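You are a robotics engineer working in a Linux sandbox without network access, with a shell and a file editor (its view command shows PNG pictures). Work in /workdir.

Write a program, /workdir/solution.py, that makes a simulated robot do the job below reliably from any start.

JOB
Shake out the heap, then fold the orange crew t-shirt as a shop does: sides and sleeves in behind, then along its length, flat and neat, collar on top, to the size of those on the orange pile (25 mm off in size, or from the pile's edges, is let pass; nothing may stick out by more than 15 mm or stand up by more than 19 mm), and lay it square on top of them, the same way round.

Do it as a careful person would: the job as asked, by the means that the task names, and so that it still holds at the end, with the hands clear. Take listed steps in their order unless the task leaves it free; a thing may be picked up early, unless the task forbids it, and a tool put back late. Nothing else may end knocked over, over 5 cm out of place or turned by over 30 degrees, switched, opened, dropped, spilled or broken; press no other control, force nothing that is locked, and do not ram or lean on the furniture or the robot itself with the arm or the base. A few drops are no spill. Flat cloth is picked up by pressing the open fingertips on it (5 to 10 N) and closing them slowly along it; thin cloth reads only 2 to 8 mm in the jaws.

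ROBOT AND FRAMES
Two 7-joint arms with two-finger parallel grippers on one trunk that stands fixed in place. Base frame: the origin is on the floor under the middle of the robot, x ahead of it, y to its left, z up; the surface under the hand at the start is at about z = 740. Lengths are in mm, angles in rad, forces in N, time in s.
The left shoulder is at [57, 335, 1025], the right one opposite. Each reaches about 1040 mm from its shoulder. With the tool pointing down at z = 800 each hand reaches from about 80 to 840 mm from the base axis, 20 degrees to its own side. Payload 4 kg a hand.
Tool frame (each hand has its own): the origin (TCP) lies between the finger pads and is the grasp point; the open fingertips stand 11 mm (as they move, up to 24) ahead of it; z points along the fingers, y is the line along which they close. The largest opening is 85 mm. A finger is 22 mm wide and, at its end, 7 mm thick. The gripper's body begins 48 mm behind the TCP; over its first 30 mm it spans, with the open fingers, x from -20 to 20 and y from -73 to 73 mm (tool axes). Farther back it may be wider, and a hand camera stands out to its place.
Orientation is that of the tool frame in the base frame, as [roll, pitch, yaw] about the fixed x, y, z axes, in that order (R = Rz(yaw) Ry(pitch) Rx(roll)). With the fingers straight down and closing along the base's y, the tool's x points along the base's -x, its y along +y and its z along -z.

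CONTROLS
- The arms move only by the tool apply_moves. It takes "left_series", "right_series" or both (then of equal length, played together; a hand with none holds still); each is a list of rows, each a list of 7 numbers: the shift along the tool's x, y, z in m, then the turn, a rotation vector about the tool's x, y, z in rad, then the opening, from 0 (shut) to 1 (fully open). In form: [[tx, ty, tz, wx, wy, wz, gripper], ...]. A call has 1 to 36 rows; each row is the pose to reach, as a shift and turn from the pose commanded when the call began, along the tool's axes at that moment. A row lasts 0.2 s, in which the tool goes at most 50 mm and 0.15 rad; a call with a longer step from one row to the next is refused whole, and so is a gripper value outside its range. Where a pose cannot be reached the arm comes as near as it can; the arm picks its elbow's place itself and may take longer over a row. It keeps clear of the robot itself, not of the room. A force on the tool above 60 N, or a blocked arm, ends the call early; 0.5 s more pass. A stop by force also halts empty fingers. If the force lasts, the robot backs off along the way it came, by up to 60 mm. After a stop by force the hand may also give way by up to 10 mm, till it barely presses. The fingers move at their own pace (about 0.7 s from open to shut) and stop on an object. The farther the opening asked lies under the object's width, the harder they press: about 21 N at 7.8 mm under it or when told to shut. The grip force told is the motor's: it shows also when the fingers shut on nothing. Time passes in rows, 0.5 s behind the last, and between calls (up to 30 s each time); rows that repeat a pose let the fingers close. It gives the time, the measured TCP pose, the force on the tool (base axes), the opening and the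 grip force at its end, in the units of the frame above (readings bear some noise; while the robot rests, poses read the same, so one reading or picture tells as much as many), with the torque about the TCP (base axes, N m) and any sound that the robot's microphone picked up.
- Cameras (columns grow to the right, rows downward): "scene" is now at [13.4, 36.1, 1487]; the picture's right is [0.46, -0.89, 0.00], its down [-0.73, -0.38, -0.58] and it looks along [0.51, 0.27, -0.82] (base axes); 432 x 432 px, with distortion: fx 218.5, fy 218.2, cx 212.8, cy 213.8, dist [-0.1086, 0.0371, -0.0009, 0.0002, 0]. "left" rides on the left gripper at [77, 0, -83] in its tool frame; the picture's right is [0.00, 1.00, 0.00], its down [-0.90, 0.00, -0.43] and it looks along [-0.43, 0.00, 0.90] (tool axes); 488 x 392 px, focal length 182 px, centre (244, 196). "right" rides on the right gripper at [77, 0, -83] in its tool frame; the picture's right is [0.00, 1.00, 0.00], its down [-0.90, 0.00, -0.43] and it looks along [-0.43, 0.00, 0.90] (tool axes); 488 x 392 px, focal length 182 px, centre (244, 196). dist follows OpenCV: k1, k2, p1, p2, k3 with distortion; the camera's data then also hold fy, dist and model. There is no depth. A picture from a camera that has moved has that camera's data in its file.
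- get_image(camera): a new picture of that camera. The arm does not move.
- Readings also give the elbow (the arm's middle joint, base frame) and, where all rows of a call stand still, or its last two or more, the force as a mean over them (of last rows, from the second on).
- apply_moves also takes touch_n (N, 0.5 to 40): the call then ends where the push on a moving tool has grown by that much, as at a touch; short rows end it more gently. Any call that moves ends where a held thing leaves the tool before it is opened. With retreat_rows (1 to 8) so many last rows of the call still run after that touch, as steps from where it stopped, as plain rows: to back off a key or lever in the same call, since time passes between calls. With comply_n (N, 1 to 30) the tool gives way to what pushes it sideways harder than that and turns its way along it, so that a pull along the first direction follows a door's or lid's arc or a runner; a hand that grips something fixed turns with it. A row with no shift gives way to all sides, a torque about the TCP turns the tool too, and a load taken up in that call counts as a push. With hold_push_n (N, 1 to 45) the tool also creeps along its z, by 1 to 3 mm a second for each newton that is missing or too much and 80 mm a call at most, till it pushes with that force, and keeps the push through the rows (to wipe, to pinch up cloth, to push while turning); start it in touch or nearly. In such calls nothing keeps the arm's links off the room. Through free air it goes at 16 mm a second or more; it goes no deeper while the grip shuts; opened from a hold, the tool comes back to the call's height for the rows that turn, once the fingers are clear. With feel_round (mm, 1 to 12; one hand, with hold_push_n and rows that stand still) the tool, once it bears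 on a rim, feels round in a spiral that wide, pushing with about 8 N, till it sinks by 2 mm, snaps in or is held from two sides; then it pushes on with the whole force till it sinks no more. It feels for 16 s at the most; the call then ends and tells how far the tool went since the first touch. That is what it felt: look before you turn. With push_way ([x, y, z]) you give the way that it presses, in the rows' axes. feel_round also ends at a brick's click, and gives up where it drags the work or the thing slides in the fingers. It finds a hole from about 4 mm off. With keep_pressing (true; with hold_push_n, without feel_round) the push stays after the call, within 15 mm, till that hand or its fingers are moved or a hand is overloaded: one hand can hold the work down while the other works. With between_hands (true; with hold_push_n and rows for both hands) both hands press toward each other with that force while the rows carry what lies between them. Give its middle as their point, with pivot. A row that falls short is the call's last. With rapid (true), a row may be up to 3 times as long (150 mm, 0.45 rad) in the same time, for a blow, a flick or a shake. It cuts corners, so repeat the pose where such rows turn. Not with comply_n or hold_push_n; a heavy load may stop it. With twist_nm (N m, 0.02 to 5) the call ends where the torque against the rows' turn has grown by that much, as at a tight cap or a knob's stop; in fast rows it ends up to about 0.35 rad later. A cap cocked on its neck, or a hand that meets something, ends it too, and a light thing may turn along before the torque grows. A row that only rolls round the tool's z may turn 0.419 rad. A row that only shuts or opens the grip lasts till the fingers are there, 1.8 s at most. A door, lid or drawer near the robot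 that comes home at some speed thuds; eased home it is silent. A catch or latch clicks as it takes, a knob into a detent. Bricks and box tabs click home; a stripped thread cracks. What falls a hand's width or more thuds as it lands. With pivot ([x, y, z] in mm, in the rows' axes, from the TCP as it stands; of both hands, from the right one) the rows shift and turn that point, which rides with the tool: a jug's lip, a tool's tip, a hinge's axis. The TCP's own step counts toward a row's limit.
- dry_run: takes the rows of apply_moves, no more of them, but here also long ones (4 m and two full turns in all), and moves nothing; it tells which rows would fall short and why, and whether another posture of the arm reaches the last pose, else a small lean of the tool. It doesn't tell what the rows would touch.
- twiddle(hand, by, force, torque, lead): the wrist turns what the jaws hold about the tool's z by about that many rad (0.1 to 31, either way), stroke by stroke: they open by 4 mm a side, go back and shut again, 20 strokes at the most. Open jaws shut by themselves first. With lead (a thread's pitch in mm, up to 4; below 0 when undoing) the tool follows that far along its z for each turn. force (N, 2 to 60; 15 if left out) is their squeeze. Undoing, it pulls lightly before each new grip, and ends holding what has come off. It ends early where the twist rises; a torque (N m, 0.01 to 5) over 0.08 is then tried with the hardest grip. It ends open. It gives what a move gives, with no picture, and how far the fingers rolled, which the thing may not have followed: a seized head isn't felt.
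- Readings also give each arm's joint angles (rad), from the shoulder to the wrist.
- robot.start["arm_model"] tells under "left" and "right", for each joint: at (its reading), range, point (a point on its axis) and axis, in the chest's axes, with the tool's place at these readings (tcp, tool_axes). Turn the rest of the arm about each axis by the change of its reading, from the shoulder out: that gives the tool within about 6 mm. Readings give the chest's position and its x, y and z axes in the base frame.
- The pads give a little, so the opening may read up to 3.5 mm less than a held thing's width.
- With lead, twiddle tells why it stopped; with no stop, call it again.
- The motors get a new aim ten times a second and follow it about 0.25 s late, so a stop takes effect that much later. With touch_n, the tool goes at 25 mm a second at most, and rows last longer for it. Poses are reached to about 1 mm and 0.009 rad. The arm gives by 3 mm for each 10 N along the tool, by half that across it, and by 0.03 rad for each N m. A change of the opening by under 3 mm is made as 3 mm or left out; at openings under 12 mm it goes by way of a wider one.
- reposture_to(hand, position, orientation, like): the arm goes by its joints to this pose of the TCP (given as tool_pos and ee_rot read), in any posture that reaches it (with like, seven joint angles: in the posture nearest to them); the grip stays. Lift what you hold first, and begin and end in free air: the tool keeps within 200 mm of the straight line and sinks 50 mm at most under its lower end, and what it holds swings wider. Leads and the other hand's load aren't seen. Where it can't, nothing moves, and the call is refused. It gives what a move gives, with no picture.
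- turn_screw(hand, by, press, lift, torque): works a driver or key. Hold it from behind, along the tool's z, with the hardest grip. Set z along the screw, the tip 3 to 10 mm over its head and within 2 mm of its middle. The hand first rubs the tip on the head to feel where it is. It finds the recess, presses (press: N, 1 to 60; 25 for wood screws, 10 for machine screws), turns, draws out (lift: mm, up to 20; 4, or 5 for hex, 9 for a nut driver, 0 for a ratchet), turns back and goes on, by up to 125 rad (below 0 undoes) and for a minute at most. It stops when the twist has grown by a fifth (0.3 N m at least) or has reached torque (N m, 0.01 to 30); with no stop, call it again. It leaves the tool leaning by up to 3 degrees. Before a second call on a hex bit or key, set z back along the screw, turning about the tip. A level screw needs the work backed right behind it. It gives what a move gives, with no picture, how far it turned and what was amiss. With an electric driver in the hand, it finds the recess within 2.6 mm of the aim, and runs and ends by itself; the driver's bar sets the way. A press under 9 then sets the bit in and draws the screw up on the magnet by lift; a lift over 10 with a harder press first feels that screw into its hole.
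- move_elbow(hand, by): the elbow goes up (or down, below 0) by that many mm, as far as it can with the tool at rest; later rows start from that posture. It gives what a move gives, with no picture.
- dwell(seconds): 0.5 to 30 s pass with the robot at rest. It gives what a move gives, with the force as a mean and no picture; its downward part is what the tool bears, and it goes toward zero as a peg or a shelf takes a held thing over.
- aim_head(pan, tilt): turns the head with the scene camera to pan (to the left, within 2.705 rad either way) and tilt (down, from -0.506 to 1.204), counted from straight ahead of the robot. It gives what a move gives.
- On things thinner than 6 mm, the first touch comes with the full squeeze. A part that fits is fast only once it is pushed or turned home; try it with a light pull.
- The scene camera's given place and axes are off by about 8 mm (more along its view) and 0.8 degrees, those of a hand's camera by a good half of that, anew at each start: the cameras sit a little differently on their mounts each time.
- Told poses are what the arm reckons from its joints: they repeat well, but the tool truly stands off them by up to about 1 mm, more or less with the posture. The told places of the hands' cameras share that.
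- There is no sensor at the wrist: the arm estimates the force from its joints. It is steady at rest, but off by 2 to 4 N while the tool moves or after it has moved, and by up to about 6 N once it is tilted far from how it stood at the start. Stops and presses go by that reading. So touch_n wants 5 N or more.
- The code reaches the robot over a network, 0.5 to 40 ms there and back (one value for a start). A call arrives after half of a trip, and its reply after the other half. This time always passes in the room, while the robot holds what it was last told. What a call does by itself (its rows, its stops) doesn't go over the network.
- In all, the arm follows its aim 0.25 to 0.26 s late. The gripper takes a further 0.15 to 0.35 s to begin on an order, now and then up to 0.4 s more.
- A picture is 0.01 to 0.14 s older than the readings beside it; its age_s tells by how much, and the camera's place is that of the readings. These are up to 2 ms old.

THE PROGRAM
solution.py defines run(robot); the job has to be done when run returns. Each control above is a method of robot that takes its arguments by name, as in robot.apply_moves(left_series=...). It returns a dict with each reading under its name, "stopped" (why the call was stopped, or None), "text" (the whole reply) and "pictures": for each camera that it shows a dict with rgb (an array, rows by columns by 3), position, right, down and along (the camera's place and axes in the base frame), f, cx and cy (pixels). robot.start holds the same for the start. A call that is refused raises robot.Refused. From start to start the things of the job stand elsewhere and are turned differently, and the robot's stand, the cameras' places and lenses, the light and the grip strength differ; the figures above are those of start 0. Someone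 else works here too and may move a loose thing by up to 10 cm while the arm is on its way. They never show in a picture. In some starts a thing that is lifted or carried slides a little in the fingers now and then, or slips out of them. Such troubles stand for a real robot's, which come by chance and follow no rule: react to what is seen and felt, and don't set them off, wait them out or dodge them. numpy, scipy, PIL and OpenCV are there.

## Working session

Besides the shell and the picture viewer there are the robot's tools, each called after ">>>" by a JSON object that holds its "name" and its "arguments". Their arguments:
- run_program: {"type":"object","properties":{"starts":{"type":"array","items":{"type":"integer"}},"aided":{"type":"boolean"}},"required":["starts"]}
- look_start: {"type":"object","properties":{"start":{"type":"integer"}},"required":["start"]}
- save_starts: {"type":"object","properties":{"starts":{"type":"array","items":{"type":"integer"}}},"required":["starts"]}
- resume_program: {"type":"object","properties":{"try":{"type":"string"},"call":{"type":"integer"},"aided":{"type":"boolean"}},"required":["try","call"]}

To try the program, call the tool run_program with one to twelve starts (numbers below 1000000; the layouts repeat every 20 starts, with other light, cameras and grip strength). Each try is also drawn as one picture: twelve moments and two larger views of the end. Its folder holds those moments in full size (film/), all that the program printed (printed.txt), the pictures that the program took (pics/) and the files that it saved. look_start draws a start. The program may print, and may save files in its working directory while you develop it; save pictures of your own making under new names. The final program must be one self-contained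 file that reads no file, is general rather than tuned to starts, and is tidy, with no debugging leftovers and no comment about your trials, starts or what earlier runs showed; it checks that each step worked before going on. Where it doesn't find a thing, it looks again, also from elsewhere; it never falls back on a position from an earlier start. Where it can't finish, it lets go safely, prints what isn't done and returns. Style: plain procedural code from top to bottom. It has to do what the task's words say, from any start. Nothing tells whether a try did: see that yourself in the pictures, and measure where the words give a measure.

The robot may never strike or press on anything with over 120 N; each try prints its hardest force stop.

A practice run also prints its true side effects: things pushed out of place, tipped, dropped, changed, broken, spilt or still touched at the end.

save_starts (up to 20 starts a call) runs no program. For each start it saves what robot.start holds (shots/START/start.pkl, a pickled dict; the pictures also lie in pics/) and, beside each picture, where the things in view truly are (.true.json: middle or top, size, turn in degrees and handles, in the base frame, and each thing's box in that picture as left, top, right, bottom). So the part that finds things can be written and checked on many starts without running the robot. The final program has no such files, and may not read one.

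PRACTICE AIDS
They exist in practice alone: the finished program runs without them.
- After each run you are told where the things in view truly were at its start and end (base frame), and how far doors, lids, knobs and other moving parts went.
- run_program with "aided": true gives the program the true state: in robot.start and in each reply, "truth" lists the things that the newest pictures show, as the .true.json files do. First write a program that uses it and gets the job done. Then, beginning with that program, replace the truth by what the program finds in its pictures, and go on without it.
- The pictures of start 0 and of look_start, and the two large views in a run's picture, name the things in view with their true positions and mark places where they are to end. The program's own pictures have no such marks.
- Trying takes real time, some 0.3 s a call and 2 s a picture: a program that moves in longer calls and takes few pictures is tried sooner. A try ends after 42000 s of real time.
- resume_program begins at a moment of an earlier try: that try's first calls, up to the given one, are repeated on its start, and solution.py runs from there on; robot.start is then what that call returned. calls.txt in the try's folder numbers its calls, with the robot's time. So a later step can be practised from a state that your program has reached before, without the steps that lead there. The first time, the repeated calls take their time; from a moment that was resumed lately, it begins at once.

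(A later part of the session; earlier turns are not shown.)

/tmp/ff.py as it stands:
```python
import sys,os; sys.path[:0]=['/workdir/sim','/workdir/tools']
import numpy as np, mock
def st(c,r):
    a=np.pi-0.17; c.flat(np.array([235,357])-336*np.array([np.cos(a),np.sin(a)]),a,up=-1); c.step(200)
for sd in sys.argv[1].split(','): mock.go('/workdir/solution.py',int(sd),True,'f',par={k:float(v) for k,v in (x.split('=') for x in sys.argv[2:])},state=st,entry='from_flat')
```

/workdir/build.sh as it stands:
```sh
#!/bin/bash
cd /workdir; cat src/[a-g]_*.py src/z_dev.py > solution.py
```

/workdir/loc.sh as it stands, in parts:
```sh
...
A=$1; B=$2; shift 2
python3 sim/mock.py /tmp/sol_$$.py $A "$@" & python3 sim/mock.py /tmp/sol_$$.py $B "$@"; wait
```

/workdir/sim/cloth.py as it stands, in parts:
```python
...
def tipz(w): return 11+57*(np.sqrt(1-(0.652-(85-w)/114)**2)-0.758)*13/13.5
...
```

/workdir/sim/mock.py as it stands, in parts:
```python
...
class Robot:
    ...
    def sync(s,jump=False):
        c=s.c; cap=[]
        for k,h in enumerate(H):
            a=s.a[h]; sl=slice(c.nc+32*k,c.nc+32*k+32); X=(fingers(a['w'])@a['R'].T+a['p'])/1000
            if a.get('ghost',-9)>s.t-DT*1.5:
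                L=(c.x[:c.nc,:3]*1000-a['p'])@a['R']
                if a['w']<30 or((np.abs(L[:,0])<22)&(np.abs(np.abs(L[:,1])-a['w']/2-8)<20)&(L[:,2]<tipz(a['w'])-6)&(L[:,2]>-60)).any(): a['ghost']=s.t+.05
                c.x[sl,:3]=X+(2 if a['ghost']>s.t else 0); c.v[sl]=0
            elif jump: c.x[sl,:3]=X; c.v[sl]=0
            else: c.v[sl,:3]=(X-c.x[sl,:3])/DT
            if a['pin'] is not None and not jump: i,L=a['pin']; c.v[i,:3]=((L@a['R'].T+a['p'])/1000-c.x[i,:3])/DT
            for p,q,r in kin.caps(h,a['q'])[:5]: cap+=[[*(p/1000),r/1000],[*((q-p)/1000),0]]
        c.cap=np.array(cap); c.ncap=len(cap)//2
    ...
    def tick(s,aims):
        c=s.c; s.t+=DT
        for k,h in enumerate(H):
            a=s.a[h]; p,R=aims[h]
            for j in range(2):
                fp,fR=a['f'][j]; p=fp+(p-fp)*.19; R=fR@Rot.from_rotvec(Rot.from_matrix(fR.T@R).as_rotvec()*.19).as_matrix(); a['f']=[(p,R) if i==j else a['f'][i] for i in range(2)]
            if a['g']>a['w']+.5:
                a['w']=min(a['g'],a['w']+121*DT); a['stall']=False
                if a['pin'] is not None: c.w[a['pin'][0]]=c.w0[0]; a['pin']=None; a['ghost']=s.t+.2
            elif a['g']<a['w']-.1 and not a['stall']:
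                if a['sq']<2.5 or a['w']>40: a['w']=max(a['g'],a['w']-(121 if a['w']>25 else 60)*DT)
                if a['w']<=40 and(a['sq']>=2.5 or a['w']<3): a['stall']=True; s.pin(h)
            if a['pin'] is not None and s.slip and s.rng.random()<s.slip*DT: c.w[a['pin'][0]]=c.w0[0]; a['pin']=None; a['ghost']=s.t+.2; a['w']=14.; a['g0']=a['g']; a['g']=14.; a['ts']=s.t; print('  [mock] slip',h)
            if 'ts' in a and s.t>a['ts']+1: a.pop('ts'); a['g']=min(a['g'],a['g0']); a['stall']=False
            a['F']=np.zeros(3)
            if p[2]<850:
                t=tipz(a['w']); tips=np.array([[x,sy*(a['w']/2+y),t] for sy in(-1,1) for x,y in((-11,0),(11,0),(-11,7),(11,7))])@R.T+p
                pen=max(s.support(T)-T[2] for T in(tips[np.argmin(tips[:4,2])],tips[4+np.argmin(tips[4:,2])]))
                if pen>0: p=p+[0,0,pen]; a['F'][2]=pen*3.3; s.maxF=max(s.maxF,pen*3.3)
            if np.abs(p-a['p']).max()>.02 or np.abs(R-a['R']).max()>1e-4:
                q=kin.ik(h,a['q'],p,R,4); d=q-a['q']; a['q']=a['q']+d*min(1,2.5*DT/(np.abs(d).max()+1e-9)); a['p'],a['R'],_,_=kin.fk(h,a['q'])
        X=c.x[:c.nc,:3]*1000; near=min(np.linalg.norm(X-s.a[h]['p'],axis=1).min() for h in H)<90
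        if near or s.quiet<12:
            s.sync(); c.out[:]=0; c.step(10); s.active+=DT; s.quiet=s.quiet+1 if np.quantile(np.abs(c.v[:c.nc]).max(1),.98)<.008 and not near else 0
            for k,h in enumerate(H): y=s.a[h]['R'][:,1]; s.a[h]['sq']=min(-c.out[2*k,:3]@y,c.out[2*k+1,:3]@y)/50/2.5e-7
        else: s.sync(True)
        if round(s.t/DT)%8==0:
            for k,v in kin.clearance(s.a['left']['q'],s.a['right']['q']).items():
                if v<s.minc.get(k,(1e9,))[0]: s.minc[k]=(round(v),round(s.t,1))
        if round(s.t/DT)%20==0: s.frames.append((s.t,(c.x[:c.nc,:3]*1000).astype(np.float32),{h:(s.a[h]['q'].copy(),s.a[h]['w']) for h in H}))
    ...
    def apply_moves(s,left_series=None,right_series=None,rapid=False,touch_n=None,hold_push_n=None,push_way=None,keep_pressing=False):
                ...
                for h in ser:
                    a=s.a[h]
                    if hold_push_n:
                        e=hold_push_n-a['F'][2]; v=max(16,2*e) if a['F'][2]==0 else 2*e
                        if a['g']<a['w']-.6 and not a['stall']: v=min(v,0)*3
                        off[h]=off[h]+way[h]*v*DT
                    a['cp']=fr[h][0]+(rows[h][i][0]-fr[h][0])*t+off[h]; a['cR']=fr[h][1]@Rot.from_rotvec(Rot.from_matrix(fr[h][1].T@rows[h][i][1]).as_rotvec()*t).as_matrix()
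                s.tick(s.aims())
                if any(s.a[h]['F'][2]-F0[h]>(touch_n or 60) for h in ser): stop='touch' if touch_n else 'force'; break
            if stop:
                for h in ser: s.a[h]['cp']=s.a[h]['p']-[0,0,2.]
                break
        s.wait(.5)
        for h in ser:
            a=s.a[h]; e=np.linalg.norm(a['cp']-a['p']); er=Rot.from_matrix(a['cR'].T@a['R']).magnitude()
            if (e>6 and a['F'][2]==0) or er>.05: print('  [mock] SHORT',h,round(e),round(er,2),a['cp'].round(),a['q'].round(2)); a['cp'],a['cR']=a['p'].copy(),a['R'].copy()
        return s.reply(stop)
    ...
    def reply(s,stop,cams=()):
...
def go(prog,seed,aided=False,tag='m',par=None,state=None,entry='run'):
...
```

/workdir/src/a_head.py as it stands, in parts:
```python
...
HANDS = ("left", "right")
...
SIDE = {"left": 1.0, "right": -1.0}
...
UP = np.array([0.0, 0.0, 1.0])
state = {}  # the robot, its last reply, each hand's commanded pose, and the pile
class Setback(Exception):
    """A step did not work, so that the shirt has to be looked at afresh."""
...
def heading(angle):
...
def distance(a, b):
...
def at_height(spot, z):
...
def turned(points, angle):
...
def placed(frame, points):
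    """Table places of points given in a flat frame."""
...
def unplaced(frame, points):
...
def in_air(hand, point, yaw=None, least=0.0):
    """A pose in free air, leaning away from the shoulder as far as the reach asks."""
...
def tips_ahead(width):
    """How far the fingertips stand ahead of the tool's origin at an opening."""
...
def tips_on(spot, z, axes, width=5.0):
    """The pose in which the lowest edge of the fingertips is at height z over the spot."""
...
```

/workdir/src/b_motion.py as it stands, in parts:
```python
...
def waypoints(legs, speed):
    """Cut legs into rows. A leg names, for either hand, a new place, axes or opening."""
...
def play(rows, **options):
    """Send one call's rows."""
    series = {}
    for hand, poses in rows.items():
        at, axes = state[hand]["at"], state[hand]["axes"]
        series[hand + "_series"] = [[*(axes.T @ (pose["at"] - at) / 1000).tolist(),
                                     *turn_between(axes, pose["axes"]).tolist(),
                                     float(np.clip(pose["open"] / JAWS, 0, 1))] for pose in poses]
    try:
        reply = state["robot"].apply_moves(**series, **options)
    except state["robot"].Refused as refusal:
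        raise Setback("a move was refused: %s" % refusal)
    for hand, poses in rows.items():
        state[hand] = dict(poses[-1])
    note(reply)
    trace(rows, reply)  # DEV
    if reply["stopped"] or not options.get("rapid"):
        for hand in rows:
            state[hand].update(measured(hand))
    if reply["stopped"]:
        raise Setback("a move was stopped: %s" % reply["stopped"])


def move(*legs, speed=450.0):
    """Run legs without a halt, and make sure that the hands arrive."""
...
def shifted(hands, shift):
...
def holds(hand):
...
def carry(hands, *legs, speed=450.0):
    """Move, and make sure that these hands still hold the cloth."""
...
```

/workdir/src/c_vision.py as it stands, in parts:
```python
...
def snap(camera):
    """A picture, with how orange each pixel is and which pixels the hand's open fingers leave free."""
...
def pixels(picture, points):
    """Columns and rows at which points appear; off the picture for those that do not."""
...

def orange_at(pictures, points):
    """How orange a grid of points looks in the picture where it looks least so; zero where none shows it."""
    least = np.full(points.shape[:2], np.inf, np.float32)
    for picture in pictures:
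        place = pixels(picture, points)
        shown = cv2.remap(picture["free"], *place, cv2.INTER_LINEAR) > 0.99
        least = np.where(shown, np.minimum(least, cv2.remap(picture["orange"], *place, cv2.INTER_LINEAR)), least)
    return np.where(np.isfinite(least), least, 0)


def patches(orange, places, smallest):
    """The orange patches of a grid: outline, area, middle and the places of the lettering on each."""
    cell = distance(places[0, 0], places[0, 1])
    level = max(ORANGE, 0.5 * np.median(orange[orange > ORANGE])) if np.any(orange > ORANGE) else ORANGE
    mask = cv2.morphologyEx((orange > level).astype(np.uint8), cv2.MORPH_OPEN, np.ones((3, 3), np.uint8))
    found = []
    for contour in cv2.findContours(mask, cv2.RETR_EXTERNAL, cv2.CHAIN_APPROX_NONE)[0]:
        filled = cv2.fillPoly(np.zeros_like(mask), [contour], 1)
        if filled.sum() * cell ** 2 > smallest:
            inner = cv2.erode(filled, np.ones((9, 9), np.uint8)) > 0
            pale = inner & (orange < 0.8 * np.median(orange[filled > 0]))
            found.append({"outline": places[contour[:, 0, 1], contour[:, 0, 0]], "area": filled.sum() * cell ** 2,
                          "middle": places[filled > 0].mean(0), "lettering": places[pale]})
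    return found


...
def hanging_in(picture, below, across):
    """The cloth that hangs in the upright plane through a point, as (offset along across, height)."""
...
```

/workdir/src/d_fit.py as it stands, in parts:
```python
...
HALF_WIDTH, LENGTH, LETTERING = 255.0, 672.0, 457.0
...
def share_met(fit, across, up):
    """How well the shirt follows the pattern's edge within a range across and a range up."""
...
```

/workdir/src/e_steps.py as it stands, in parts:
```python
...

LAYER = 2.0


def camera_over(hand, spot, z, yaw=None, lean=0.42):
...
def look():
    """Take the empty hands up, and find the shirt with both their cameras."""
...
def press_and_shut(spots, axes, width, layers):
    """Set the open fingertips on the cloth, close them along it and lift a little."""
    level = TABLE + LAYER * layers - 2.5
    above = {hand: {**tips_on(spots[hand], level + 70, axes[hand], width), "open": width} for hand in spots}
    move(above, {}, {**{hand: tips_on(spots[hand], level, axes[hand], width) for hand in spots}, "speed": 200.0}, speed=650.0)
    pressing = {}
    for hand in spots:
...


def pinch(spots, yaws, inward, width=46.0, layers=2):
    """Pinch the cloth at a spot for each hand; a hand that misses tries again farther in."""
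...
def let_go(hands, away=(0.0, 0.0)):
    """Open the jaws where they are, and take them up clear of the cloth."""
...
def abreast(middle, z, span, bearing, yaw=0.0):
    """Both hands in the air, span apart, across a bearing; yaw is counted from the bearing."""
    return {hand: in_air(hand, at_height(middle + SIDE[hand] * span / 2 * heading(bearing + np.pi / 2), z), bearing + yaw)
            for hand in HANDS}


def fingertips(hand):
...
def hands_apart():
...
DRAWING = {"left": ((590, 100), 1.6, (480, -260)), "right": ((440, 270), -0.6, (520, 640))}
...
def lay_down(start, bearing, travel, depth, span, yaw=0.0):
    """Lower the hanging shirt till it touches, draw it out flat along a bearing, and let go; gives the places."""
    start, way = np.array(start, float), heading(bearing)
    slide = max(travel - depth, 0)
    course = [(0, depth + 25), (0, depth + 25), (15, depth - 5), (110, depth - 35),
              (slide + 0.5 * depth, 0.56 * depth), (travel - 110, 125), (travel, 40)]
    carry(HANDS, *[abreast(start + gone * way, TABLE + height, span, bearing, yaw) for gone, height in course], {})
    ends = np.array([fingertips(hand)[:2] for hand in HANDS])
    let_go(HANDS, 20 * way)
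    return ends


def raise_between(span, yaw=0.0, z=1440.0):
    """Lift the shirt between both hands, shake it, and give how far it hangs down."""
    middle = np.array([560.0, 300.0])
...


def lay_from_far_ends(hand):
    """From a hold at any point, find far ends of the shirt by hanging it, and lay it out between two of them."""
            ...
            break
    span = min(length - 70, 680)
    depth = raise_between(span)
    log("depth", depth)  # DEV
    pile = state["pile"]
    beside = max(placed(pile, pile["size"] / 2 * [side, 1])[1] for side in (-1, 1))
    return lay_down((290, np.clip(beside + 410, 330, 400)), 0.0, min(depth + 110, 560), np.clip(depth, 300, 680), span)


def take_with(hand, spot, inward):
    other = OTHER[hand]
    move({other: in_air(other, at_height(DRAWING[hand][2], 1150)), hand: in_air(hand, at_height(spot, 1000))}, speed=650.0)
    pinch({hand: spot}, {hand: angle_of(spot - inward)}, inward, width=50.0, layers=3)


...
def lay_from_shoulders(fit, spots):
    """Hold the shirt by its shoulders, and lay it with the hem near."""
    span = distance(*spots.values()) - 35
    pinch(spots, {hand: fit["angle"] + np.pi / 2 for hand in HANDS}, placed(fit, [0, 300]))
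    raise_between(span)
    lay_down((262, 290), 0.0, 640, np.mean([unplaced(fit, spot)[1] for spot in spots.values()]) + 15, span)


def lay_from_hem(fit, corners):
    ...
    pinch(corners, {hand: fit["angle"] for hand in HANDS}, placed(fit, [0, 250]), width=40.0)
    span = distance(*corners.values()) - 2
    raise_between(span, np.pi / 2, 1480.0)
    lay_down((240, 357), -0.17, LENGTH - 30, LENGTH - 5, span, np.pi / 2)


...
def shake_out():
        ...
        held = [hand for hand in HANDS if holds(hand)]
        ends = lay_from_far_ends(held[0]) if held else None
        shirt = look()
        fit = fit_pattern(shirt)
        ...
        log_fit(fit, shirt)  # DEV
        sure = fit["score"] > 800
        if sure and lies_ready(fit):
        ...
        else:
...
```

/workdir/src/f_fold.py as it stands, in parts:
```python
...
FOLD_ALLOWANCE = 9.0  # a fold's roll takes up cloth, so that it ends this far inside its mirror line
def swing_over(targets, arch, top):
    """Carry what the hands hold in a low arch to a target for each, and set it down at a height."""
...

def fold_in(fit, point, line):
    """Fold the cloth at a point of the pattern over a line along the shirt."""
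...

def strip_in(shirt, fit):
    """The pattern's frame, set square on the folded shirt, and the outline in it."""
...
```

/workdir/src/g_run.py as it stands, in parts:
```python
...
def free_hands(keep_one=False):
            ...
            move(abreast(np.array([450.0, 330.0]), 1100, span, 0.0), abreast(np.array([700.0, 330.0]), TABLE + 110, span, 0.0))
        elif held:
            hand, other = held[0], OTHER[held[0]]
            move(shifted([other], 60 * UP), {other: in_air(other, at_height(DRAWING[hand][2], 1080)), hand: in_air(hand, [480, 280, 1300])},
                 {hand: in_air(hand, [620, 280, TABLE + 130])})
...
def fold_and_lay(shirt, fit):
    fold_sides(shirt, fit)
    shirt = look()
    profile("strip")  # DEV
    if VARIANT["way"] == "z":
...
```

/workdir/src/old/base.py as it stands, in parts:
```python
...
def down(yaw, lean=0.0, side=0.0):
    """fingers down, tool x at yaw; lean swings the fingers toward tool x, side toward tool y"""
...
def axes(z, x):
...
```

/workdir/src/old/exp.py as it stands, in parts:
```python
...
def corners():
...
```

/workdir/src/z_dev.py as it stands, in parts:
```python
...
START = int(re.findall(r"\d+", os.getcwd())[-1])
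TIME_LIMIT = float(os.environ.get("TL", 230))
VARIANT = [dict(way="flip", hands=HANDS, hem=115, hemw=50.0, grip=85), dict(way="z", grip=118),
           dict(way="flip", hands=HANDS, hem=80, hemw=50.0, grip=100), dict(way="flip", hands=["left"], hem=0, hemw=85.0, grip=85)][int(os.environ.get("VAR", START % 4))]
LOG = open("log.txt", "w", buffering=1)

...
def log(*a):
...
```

```bash
cd /workdir; python3 - <<'E'
import re
def sub(f,a,b,n=1):
    s=open(f).read(); assert a in s,(f,a); open(f,'w').write(s.replace(a,b,n))
# mock: tension
sub('sim/mock.py',"        X=c.x[:c.nc,:3]*1000; near=","""        s.T=0.
        if all(s.a[h]['pin'] is not None for h in H):
            i,j=(s.a[h]['pin'][0] for h in H); d=lambda Q:np.linalg.norm(Q[i][:,None]-Q[j][None],axis=2); s.T=max(0,.3*((d(c.x[:,:3])*1000-d(c.uv[:,:2])).max()+20))
        X=c.x[:c.nc,:3]*1000; near=""")
sub('sim/mock.py',"if any(s.a[h]['F'][2]-F0[h]>(touch_n or 60) for h in ser):","if (touch_n and s.T>touch_n) or any(s.a[h]['F'][2]-F0[h]>(touch_n or 60) for h in ser):")
sub('sim/mock.py',"for h in ser: s.a[h]['cp']=s.a[h]['p']-[0,0,2.]","for h in ser: s.a[h]['cp']=s.a[h]['p']-[0,0,2.*(s.a[h]['F'][2]>0)]")
sub('sim/mock.py',"a['pin']=None; a['ghost']=s.t+.2\n            elif","a['pin']=None; a['ghost']=s.t+.9\n            elif")
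sub('src/b_motion.py','''    if reply["stopped"]:
        raise''','''    if reply["stopped"] and "touch_n" not in options:
        raise''')
sub('src/e_steps.py','''    above = {hand: {**tips_on(spots[hand], level + 70, axes[hand], width), "open": width} for hand in spots}
''','''    above = {hand: {**tips_on(spots[hand], level + 70, axes[hand], width), "open": width} for hand in spots}
    above.update({hand: in_air(hand, PARKED[hand]) for hand in HANDS if hand not in spots and not holds(hand)})
''')
sub('src/e_steps.py','LAYER = 2.0\n','LAYER = 2.0\nPARKED = {"left": (480, 660, 1150), "right": (420, -340, 1200)}\n')
sub('src/e_steps.py','''    return {hand: in_air(hand, at_height(middle + SIDE[hand] * span / 2 * heading(bearing + np.pi / 2), z), bearing + yaw)
            for hand in HANDS}
''','''    poses = {hand: in_air(hand, at_height(middle + SIDE[hand] * span / 2 * heading(bearing + np.pi / 2), z + 20), bearing + yaw)
             for hand in HANDS}
    return {hand: {**pose, "at": pose["at"] - 20 * UP - tips_ahead(5) * pose["axes"][:, 2]} for hand, pose in poses.items()}
''')
sub('src/e_steps.py','''    course = [(0, depth + 25), (0, depth + 25), (15, depth - 5), (110, depth - 35),
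              (slide + 0.5 * depth, 0.56 * depth), (travel - 110, 125), (travel, 40)]''','''    course = [(0, depth + 20), (0, depth + 20), (15, depth - 10), (110, depth - 40),
              (slide + 0.5 * depth, 0.55 * depth), (travel - 110, 115), (travel, 20)]''')
sub('src/e_steps.py','''    ends = np.array([fingertips(hand)[:2] for hand in HANDS])
    let_go(HANDS, 20 * way)
    return ends
''','''    let_go(HANDS, 20 * way)
''')
sub('src/e_steps.py','''and let go; gives the places."""''','''and let go."""''')
s=open('src/e_steps.py').read()
a=s.index('def raise_between'); b=s.index('def lay_from_far_ends')
s=s[:a]+'''def raise_between(slack, taut, yaw=0.0, z=1430.0):
    """Lift the shirt between both hands, stretch it from a slack span till it pulls, and shake it.

    Gives the span, and how far the shirt hangs down.
    """
    middle = np.array([560.0, 300.0])
    carry(HANDS, shifted(HANDS, 70 * UP), abreast(middle, 1130, min(slack, hands_apart() + 100), 0.0, yaw),
          abreast(middle, z, slack, 0.0, yaw), {}, speed=550.0)
    play(waypoints([abreast(middle, z, taut, 0.0, yaw)], 50.0), touch_n=6.0)
    span = hands_apart() - 14 * bool(state["reply"]["stopped"])
    log("span", slack, taut, span)  # DEV
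    wide, low = abreast(middle, z, span, 0.0, yaw), abreast(middle, z - 110, span, 0.0, yaw)
    carry(HANDS, wide, low, wide, low, wide, {"rows": 2}, speed=600.0)
    return span, z - hanging_in(snap("scene"), at_height(middle, z), np.array([0.0, 1.0]))["outline"][:, 1].min()


'''+s[b:]
open('src/e_steps.py','w').write(s)
sub('src/e_steps.py','''    span = min(length - 70, 680)
    depth = raise_between(span)
''','''    span, depth = raise_between(min(length - 110, 650), min(length + 40, 715))
''')
sub('src/e_steps.py','    return lay_down((290,','    lay_down((290,')
sub('src/e_steps.py','''    span = distance(*spots.values()) - 35
    pinch(spots, {hand: fit["angle"] + np.pi / 2 for hand in HANDS}, placed(fit, [0, 300]))
    raise_between(span)
''','''    apart = distance(*spots.values())
    pinch(spots, {hand: fit["angle"] + np.pi / 2 for hand in HANDS}, placed(fit, [0, 300]))
    span, _ = raise_between(apart - 50, apart + 60)
''')
sub('src/e_steps.py','''    span = distance(*corners.values()) - 2
    raise_between(span, np.pi / 2, 1480.0)
''','''    apart = distance(*corners.values())
    span, _ = raise_between(apart - 30, apart + 70, np.pi / 2, 1470.0)
''')
sub('src/e_steps.py','''        ends = lay_from_far_ends(held[0]) if held else None
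''','''        if held:
            lay_from_far_ends(held[0])
''')
sub('src/e_steps.py','sure = fit["score"] > 800','sure = fit["score"] > 800 or fit["score"] > 620 and share_met(fit, (-200, 200), (600, LENGTH)) > 0.6')
sub('src/e_steps.py','''    move({other: in_air(other, at_height(DRAWING[hand][2], 1150)), hand: in_air(hand, at_height(spot, 1000))}, speed=650.0)
''','''    move({other: in_air(other, PARKED[other]), hand: in_air(hand, at_height(spot, 1000))}, speed=650.0)
''')
s=open('src/f_fold.py').read()
a=s.index('def fold_in'); b=s.index('def strip_in')
s=s[:a]+'''def outermost(shirt, fit, side, low, high):
    """The outline's farthest point to one side within a stretch of the shirt's length, in the pattern's frame."""
    local = unplaced(fit, shirt["outline"])
    stretch = local[(local[:, 1] > low) & (local[:, 1] < high)]
    return stretch[np.argmax(side * stretch[:, 0])]


def fold_in(fit, point, target):
    """Carry the cloth from one place in the pattern's frame over to another."""
    side = np.sign(point[0])
    pinch({"left": placed(fit, point)}, {"left": fit["angle"] + np.pi / 2}, placed(fit, [0, point[1]]), width=36.0)
    swing_over({"left": placed(fit, target)}, 0.6, 14)
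    let_go(["left"], turned([-side * 15, 0], fit["angle"]))


def fold_sides(shirt, fit):
    """Fold each side onto the back, by its corner of the hem and by its sleeve."""
    line = state["pile"]["size"][1] / 2 + FOLD_ALLOWANCE
    for side in (1, -1):
        sleeve = outermost(shirt, fit, side, 440, 560) - [side * 15, 0]
        corner = np.array([outermost(shirt, fit, side, 15, 60)[0] - side * 12, 22])
        mirror = lambda point: np.array([2 * side * line - point[0], point[1]])
        if side == VARIANT["hemfirst"]:
            fold_in(fit, corner, mirror(corner))
            shirt = look()
        fold_in(fit, outermost(shirt, fit, side, 420, 580) - [side * 15, 0], mirror(sleeve))
        shirt = look()
        now = outermost(shirt, fit, side, 15, 60)[0]
        log("side", side, now, outermost(shirt, fit, side, 200, 300)[0], outermost(shirt, fit, side, 450, 600)[0])  # DEV
        if side * now > 228:
            fold_in(fit, np.array([now - side * 12, 22]), mirror(corner))
            shirt = look()
    return shirt


'''+s[b:]
open('src/f_fold.py','w').write(s)
sub('src/g_run.py','''    fold_sides(shirt, fit)
    shirt = look()
''','''    shirt = fold_sides(shirt, fit)
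''')
sub('src/z_dev.py','LOG = open','VARIANT["hemfirst"] = 1 if START // 4 % 2 else -1\nLOG = open')
E
./build.sh; (time python3 /tmp/ff.py 0,5 ) 2>&1 | tail -4 & (export OMP_NUM_THREADS=1; python3 /tmp/ff.py 6,3); wait; for i in 0 5 6 3; do ./lg.sh local/f_$i; done
```

```text
real	1m58.818s
user	1m57.954s
sys	0m0.367s
2.8 repose right [0.38,-0.09,0.01,1.66,0.16,1.19,-0.40] [444,-230,1163]
5.7 repose left [-0.23,-0.20,0.02,1.28,-0.09,1.71,0.23] [357,380,1295]
7.7 pile {origin=[587,-196] angle=-0.03 size=[364,281] top=779}
9.2 FIT {score=2040 origin=[906,244] angle=1.40 ink=0.00 face=None area=345 neck=0.79 sh=[0.89,0.81] sl=[0.90,0.82] side=[0.90,0.93] hem=[0.90,0.90]}
9.2 pinch {left=[471,667]} 36
18.0 side 1 164 151 145
18.0 pinch {left=[844,12]} 36
27.4 pinch {left=[402,22]} 36
36.3 side -1 -47 -71 -59
36.3 strip
36.3 pinch {left=[921,406] right=[783,196]} 50
40.1 pinch {left=[905,402]} 66
49.9 packet
    flip_onto_pile(shirt, fit)
    ~~~~~~~~~~~~~~^^^^^^^^^^^^
  File "/workdir/solution.py", line 797, in flip_onto_pile
    frame, local = strip_in(shirt, fit)
                   ~~~~~~~~^^^^^^^^^^^^
  File "/workdir/solution.py", line 772, in strip_in
    middle = np.mean([np.polyfit(*body[side * body[:, 0] > 0].T[::-1], 1) for side in (-1, 1)], axis=0)
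                      ~~~~~~~~~~^^^^^^^^^^^^^^^^^^^^^^^^^^^^^^^^^^^^^^^^^
    raise TypeError("expected non-empty vector for x")
TypeError: expected non-empty vector for x
END t=50 active=33 real=59 maxF=20 {'arms': (113, 45.2), 'mast': (87, 48.6), 'table': (41, 39.0), 'wall': (118, 38.6), 'self': (153, 2.8)}
2.8 repose right [0.38,-0.09,0.01,1.66,0.16,1.19,-0.40] [444,-230,1163]
5.8 repose left [-0.23,-0.20,0.02,1.28,-0.09,1.71,0.23] [357,380,1295]
7.9 pile {origin=[623,-206] angle=-0.06 size=[365,282] top=779}
9.4 FIT {score=1553 origin=[904,252] angle=1.43 ink=0.00 face=None area=333 neck=0.63 sh=[0.75,0.88] sl=[0.49,0.94] side=[0.86,0.54] hem=[0.39,0.41]}
9.4 pinch {left=[914,481]} 36
18.8 pinch {left=[493,643]} 36
27.6 side 1 144 167 152
27.6 pinch {left=[353,-5.15]} 36
36.5 side -1 -165 -123 -114
36.5 strip
36.5 pinch {left=[316,482] right=[267,251]} 50
45.8 over pile
54.5 end
  [mock] lenient
  [mock] lenient
  [mock] lenient
  [mock] lenient
END t=55 active=33 real=54 maxF=33 {'arms': (83, 38.0), 'mast': (98, 38.2), 'table': (49, 11.6), 'wall': (126, 11.6), 'self': (130, 39.4)}
2.8 repose right [0.38,-0.09,0.01,1.66,0.16,1.19,-0.40] [444,-230,1163]
5.7 repose left [-0.23,-0.20,0.02,1.28,-0.09,1.71,0.23] [357,380,1295]
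8.8 pile {origin=[545,79] angle=1.48 size=[848,412] top=779}
10.3 FIT {score=1416 origin=[896,238] angle=1.39 ink=0.00 face=None area=113 neck=0.66 sh=[0.57,0.91] sl=[0.20,0.92] side=[0.12,0.93] hem=[0.56,0.96]}
10.3 pinch {left=[917,482]} 36
19.7 pinch {left=[474,664]} 36
28.5 side 1 255 256 234
28.5 pinch {left=[917,481]} 36
32.3 pinch {left=[914,465]} 52
40.7 pinch {left=[441,556]} 36
    fold_and_lay(shirt, fit)
    ~~~~~~~~~~~~^^^^^^^^^^^^
  File "/workdir/solution.py", line 911, in fold_and_lay
    shirt = fold_sides(shirt, fit)
  File "/workdir/solution.py", line 758, in fold_sides
    shirt = look()
  File "/workdir/solution.py", line 485, in look
    shirt = shirt_in([snap(hand) for hand in HANDS])
  File "/workdir/solution.py", line 313, in shirt_in
    raise Setback("the shirt is not to be seen on the table")
sol.Setback: the shirt is not to be seen on the table
END t=53 active=29 real=47 maxF=29 {'arms': (-2, 50.2), 'mast': (-83, 50.6), 'table': (45, 33.6), 'wall': (123, 12.6), 'self': (176, 25.6)}
2.7 repose right [0.38,-0.09,0.01,1.66,0.16,1.19,-0.40] [444,-230,1163]
5.5 repose left [-0.23,-0.20,0.02,1.28,-0.09,1.71,0.23] [357,380,1295]
8.3 pile {origin=[612,-312] angle=0.00 size=[358,280] top=779}
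9.8 FIT {score=1601 origin=[896,235] angle=1.39 ink=0.00 face=None area=332 neck=0.77 sh=[0.76,0.91] sl=[0.85,0.59] side=[0.80,0.75] hem=[0.39,0.34]}
9.8 pinch {left=[456,658]} 36
  File "/workdir/solution.py", line 759, in fold_sides
    now = outermost(shirt, fit, side, 15, 60)[0]
          ~~~~~~~~~^^^^^^^^^^^^^^^^^^^^^^^^^^
  File "/workdir/solution.py", line 736, in outermost
    return stretch[np.argmax(side * stretch[:, 0])]
                   ~~~~~~~~~^^^^^^^^^^^^^^^^^^^^^^
    return _wrapfunc(a, 'argmax', axis=axis, out=out, **kwds)
    return bound(*args, **kwds)
ValueError: attempt to get argmax of an empty sequence
END t=19 active=8 real=14 maxF=16 {'arms': (256, 0.2), 'mast': (170, 0.2), 'table': (68, 11.8), 'wall': (495, 11.8), 'self': (153, 16.2)}
```

```bash
cd /workdir; python3 tools/tops.py tp local/f_0 18 21 23 24 27 31 36 local/f_5 9 18 27 31 33 36 54 local/f_3 9 13 14 15 16 17 18.5 && echo ok; grep "mock" local/f_0/printed.txt local/f_3/printed.txt | cut -c1-220; cat tools/tops.py
```

```text
ok
local/f_0/printed.txt:  [mock] lenient
local/f_0/printed.txt:  [mock] pin left w 2.1 [[-346, 515, 0], [-352, 478, 1], [-352, 478, -1]]
local/f_0/printed.txt:  [mock] lenient
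local/f_0/printed.txt:  [mock] pin left w 2.1 [[240, 21, 1], [231, 0, -1], [240, 21, -1]]
local/f_0/printed.txt:  [mock] lenient
local/f_0/printed.txt:  [mock] pin left w 2.1 [[352, 478, 1], [352, 478, -1]]
local/f_0/printed.txt:  [mock] lenient
local/f_0/printed.txt:  [mock] pin left w 3.0 []
local/f_0/printed.txt:  [mock] pin right w 3.0 [[84, 83, 1]]
local/f_0/printed.txt:  [mock] lenient
local/f_0/printed.txt:  [mock] pin left w 2.7 [[-182, 0, 1], [-192, 21, 1]]
local/f_0/printed.txt:  File "/workdir/sim/mock.py", line 214, in go
local/f_3/printed.txt:  [mock] lenient
local/f_3/printed.txt:  [mock] pin left w 2.1 [[-346, 515, 0], [-324, 499, 1], [-324, 499, -1]]
local/f_3/printed.txt:  File "/workdir/sim/mock.py", line 214, in go
"""tops.py NAME DIR t1 t2 ... : mock top views at times (or n=K evenly from t0)"""
import sys,pickle,re; sys.path[:0]=['/workdir/sim','/workdir/tools']
import numpy as np, pins, os
S=pins.Sim(**eval(os.environ.get('PAR','{}'))); d=None
for a in sys.argv[2:]:
    if '/' in a:
        d=a; F=pickle.load(open(d+'/frames.pkl','rb')); v=list(map(float,re.search(r'origin=\[(.*?),(.*?)\] angle=(\S+)',open(d+'/log.txt').read()).groups())); S.pile=v; continue
    for t in (np.linspace(*map(float,a.split(':')[:2]),int(a.split(':')[2])) if ':' in a else [float(a)]):
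        f=min(F,key=lambda f:abs(f[0]-t)); S.top(c=(600,170),size=1100,px=380,txt='%s %.1f'%(d[-4:],f[0]),X=f[1].astype(float))
pins.sheet(S.ims,4,sys.argv[1])
```

View /workdir/view/tp.png

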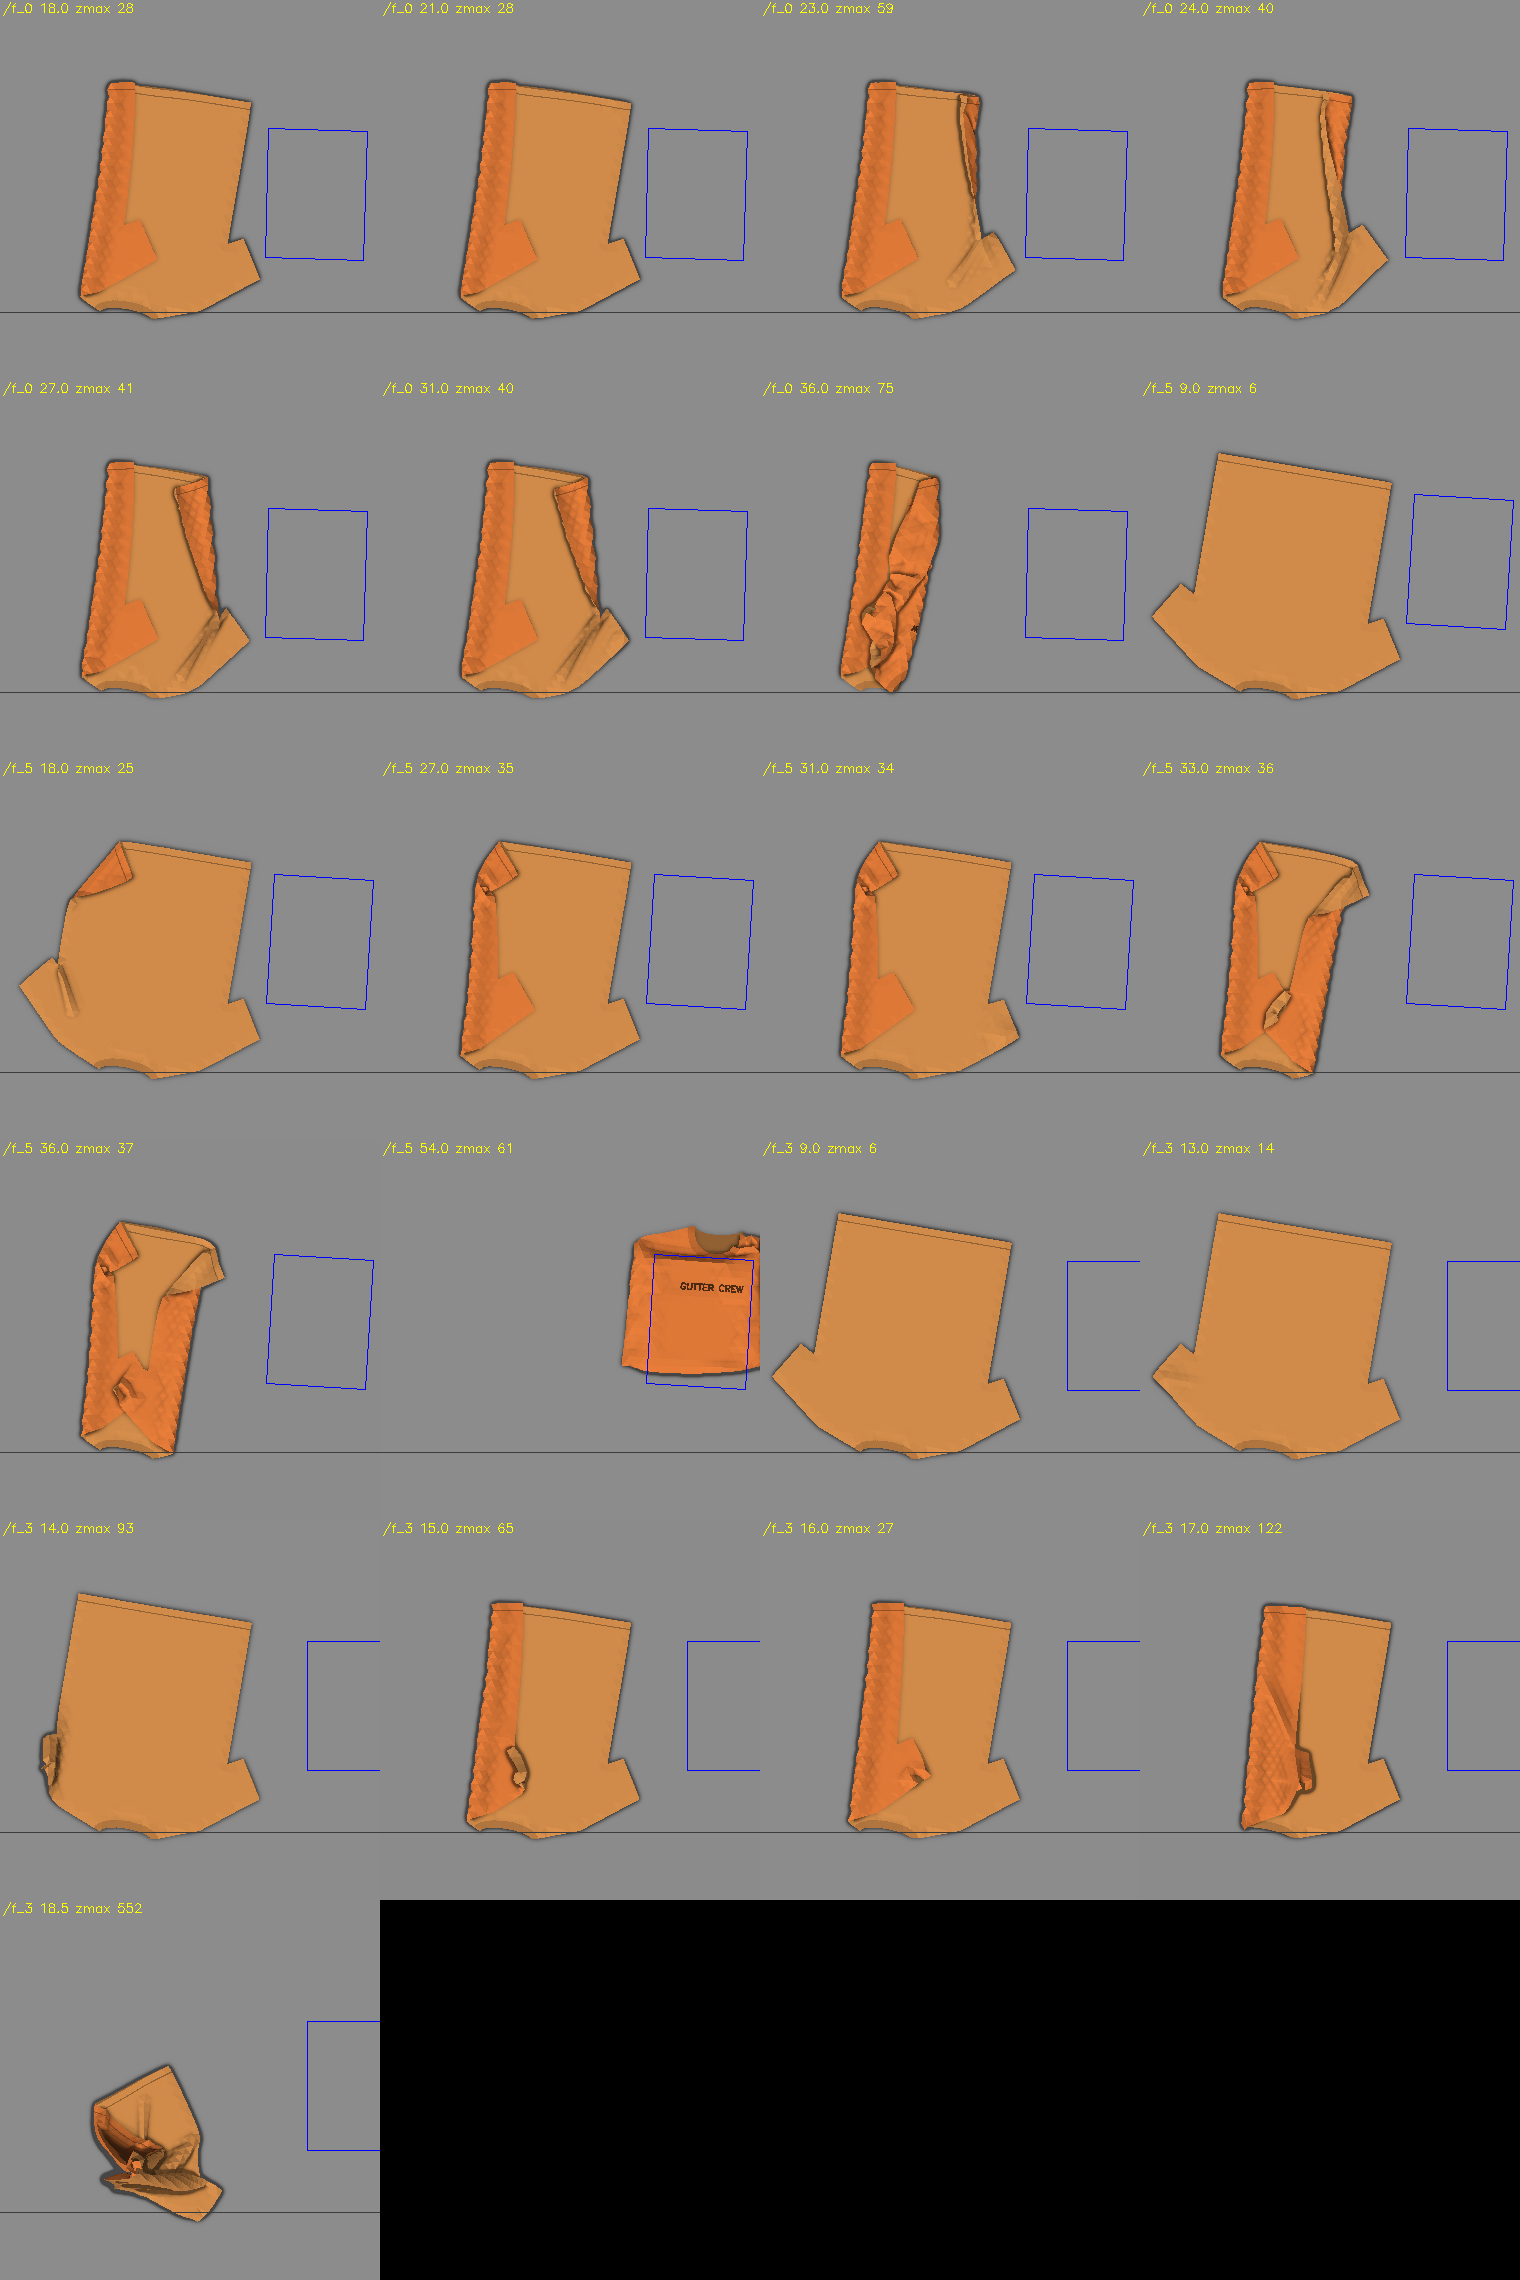

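```bash
cd /workdir; python3 - <<'E'
def sub(f,a,b,n=1):
    s=open(f).read(); assert a in s,(f,a); open(f,'w').write(s.replace(a,b,n))
sub('sim/mock.py',"if a['w']<30 or((np.abs(L[:,0])<22)&(np.abs(np.abs(L[:,1])-a['w']/2-8)<20)&(L[:,2]<tipz(a['w'])-6)&(L[:,2]>-60)).any(): a['ghost']=s.t+.05",
 "if a['w']<30 or((np.abs(L[:,0])<35)&(np.abs(L[:,1])<a['w']/2+35)&(L[:,2]<tipz(a['w'])+12)&(L[:,2]>-90)).any(): a['ghost']=max(a['ghost'],s.t+.05)")
s=open('src/c_vision.py').read()
a=s.index('def orange_at'); b=s.index('def patches')
s=s[:a]+'''def orange_at(pictures, points):
    """How orange a grid of points looks in the first picture that shows each; zero where none does."""
    orange = np.zeros(points.shape[:2], np.float32)
    for picture in reversed(pictures):
        place = pixels(picture, points)
        shown = cv2.remap(picture["free"], *place, cv2.INTER_LINEAR) > 0.99
        orange = np.where(shown, cv2.remap(picture["orange"], *place, cv2.INTER_LINEAR), orange)
    return orange


'''+s[b:]
open('src/c_vision.py','w').write(s)
s=open('src/f_fold.py').read()
a=s.index('def fold_sides'); b=s.index('def strip_in')
s=s[:a]+'''def fold_sides(shirt, fit):
    """Fold each side onto the back by its sleeve, and by its corner of the hem if that stays behind."""
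    line = state["pile"]["size"][1] / 2 + FOLD_ALLOWANCE
    for side in (1, -1):
        sleeve = outermost(shirt, fit, side, *VARIANT["band"][side]) - [side * 15, 0]
        fold_in(fit, sleeve, [2 * side * line - sleeve[0], sleeve[1]])
        shirt = look()
        corner = outermost(shirt, fit, side, 15, 60)
        log("side", side, corner, outermost(shirt, fit, side, 200, 300), outermost(shirt, fit, side, 450, 600))  # DEV
        if side * corner[0] > 215:
            fold_in(fit, [corner[0] - side * 12, 22], [side * (2 * line - HALF_WIDTH + 12), 22])
            shirt = look()
    return shirt


'''+s[b:]
s=s.replace('placed(fit, target)}, 0.6, 14)','placed(fit, target)}, VARIANT["arch"][side], 14)')
s=s.replace('''    stretch = local[(local[:, 1] > low) & (local[:, 1] < high)]
''','''    stretch = local[(local[:, 1] > low) & (local[:, 1] < high)]
    if not len(stretch):
        raise Setback("the shirt has lost its shape")
''')
s=s.replace('''    middle = np.mean([np.polyfit''','''    if min(np.sum(side * body[:, 0] > 0) for side in (-1, 1)) < 20:
        raise Setback("the shirt has lost its shape")
    middle = np.mean([np.polyfit''')
open('src/f_fold.py','w').write(s)
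sub('src/z_dev.py','VARIANT["hemfirst"] = 1 if START // 4 % 2 else -1\n','VARIANT["arch"] = {1: 0.6, -1: 0.85} if START % 2 else {1: 0.85, -1: 0.6}\nVARIANT["band"] = {1: (440, 560), -1: (420, 450)} if START // 2 % 2 else {1: (420, 450), -1: (440, 560)}\n')
sub('src/z_dev.py','dict(way="z", grip=118)','dict(way="flip", hands=HANDS, hem=100, hemw=40.0, grip=70)')
E
./build.sh; export OMP_NUM_THREADS=1; python3 /tmp/ff.py 0,5 & python3 /tmp/ff.py 2,3; wait; for i in 0 5 2 3; do ./lg.sh local/f_$i | grep -v "repose\|lenient"; done
```

```text
7.7 pile {origin=[587,-196] angle=-0.03 size=[364,281] top=779}
9.2 FIT {score=2195 origin=[905,245] angle=1.40 ink=0.00 face=None area=348 neck=0.89 sh=[0.91,0.97] sl=[0.94,0.92] side=[0.94,0.93] hem=[0.95,0.91]}
9.2 pinch {left=[516,628]} 36
18.0 side 1 [252,17] [214,203] [144,452]
18.0 pinch {left=[923,485]} 36
21.7 pinch {left=[921,469]} 52
  File "/workdir/solution.py", line 910, in fold_and_lay
    shirt = fold_sides(shirt, fit)
  File "/workdir/solution.py", line 759, in fold_sides
    fold_in(fit, [corner[0] - side * 12, 22], [side * (2 * line - HALF_WIDTH + 12), 22])
    ~~~~~~~^^^^^^^^^^^^^^^^^^^^^^^^^^^^^^^^^^^^^^^^^^^^^^^^^^^^^^^^^^^^^^^^^^^^^^^^^^^^^
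  File "/workdir/solution.py", line 744, in fold_in
    pinch({"left": placed(fit, point)}, {"left": fit["angle"] + np.pi / 2}, placed(fit, [0, point[1]]), width=36.0)
    ~~~~~^^^^^^^^^^^^^^^^^^^^^^^^^^^^^^^^^^^^^^^^^^^^^^^^^^^^^^^^^^^^^^^^^^^^^^^^^^^^^^^^^^^^^^^^^^^^^^^^^^^^^^^^^^
  File "/workdir/solution.py", line 516, in pinch
    raise Setback("the fingers closed on nothing")
sol.Setback: the fingers closed on nothing
END t=26 active=12 real=20 maxF=17 {'arms': (302, 0.2), 'mast': (170, 0.2), 'table': (42, 23.0), 'wall': (118, 20.4), 'self': (153, 2.8)}
7.9 pile {origin=[623,-206] angle=-0.06 size=[365,282] top=779}
9.4 FIT {score=2068 origin=[890,240] angle=1.40 ink=0.00 face=None area=345 neck=0.85 sh=[0.54,0.96] sl=[0.84,0.94] side=[0.92,0.91] hem=[0.89,0.89]}
9.4 pinch {left=[504,628]} 36
18.2 side 1 [148,16] [134,230] [124,456]
18.2 pinch {left=[336,-11]} 36
27.1 side -1 [-192,59] [-158,227] [-144,460]
27.1 strip
27.1 pinch {left=[890,324] right=[845,129]} 40
37.7 packet
37.7 pinch {left=[602,318] right=[579,180]} 60
47.5 over pile
54.9 end
END t=55 active=37 real=69 maxF=21 {'arms': (40, 50.0), 'mast': (69, 36.4), 'table': (42, 29.6), 'wall': (149, 29.6), 'self': (142, 35.6)}
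8.5 pile {origin=[653,-303] angle=0.26 size=[364,282] top=779}
10.0 FIT {score=2152 origin=[901,244] angle=1.40 ink=0.00 face=None area=348 neck=0.85 sh=[0.74,0.95] sl=[0.93,0.93] side=[0.92,0.92] hem=[0.91,0.95]}
10.0 pinch {left=[474,667]} 36
18.8 side 1 [185,55] [150,201] [140,452]
18.8 pinch {left=[405,13]} 36
27.7 side -1 [-147,40] [-135,231] [-128,488]
27.7 strip
27.7 pinch {left=[893,339] right=[875,179]} 50
38.4 packet
38.4 pinch {left=[607,408] right=[578,210]} 60
48.1 over pile
55.8 end
END t=56 active=34 real=63 maxF=26 {'arms': (32, 35.2), 'mast': (64, 37.2), 'table': (44, 30.0), 'wall': (144, 30.0), 'self': (149, 36.2)}
8.3 pile {origin=[612,-312] angle=0.00 size=[358,280] top=779}
9.8 FIT {score=1858 origin=[885,238] angle=1.40 ink=0.00 face=None area=339 neck=0.80 sh=[0.56,0.90] sl=[0.84,0.85] side=[0.80,0.81] hem=[0.65,0.63]}
9.8 pinch {left=[456,658]} 36
18.6 side 1 [152,17] [134,227] [116,468]
18.6 pinch {left=[390,6.78]} 36
27.5 side -1 [-248,57] [-246,204] [-171,455]
27.5 pinch {left=[823,10]} 36
36.9 strip
36.9 pinch {left=[858,233]} 85
47.9 packet
47.9 pinch {left=[566,340] right=[537,173]} 60
57.6 over pile
65.1 end
END t=66 active=41 real=85 maxF=21 {'arms': (59, 50.6), 'mast': (101, 62.6), 'table': (55, 39.2), 'wall': (161, 39.0), 'self': (111, 45.6)}
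```

```bash
cd /workdir; python3 tools/tops.py tp local/f_5 18 27 37 55 local/f_2 18 27 38 56 local/f_3 27 37 47 66 && echo ok
```

```text
ok
```

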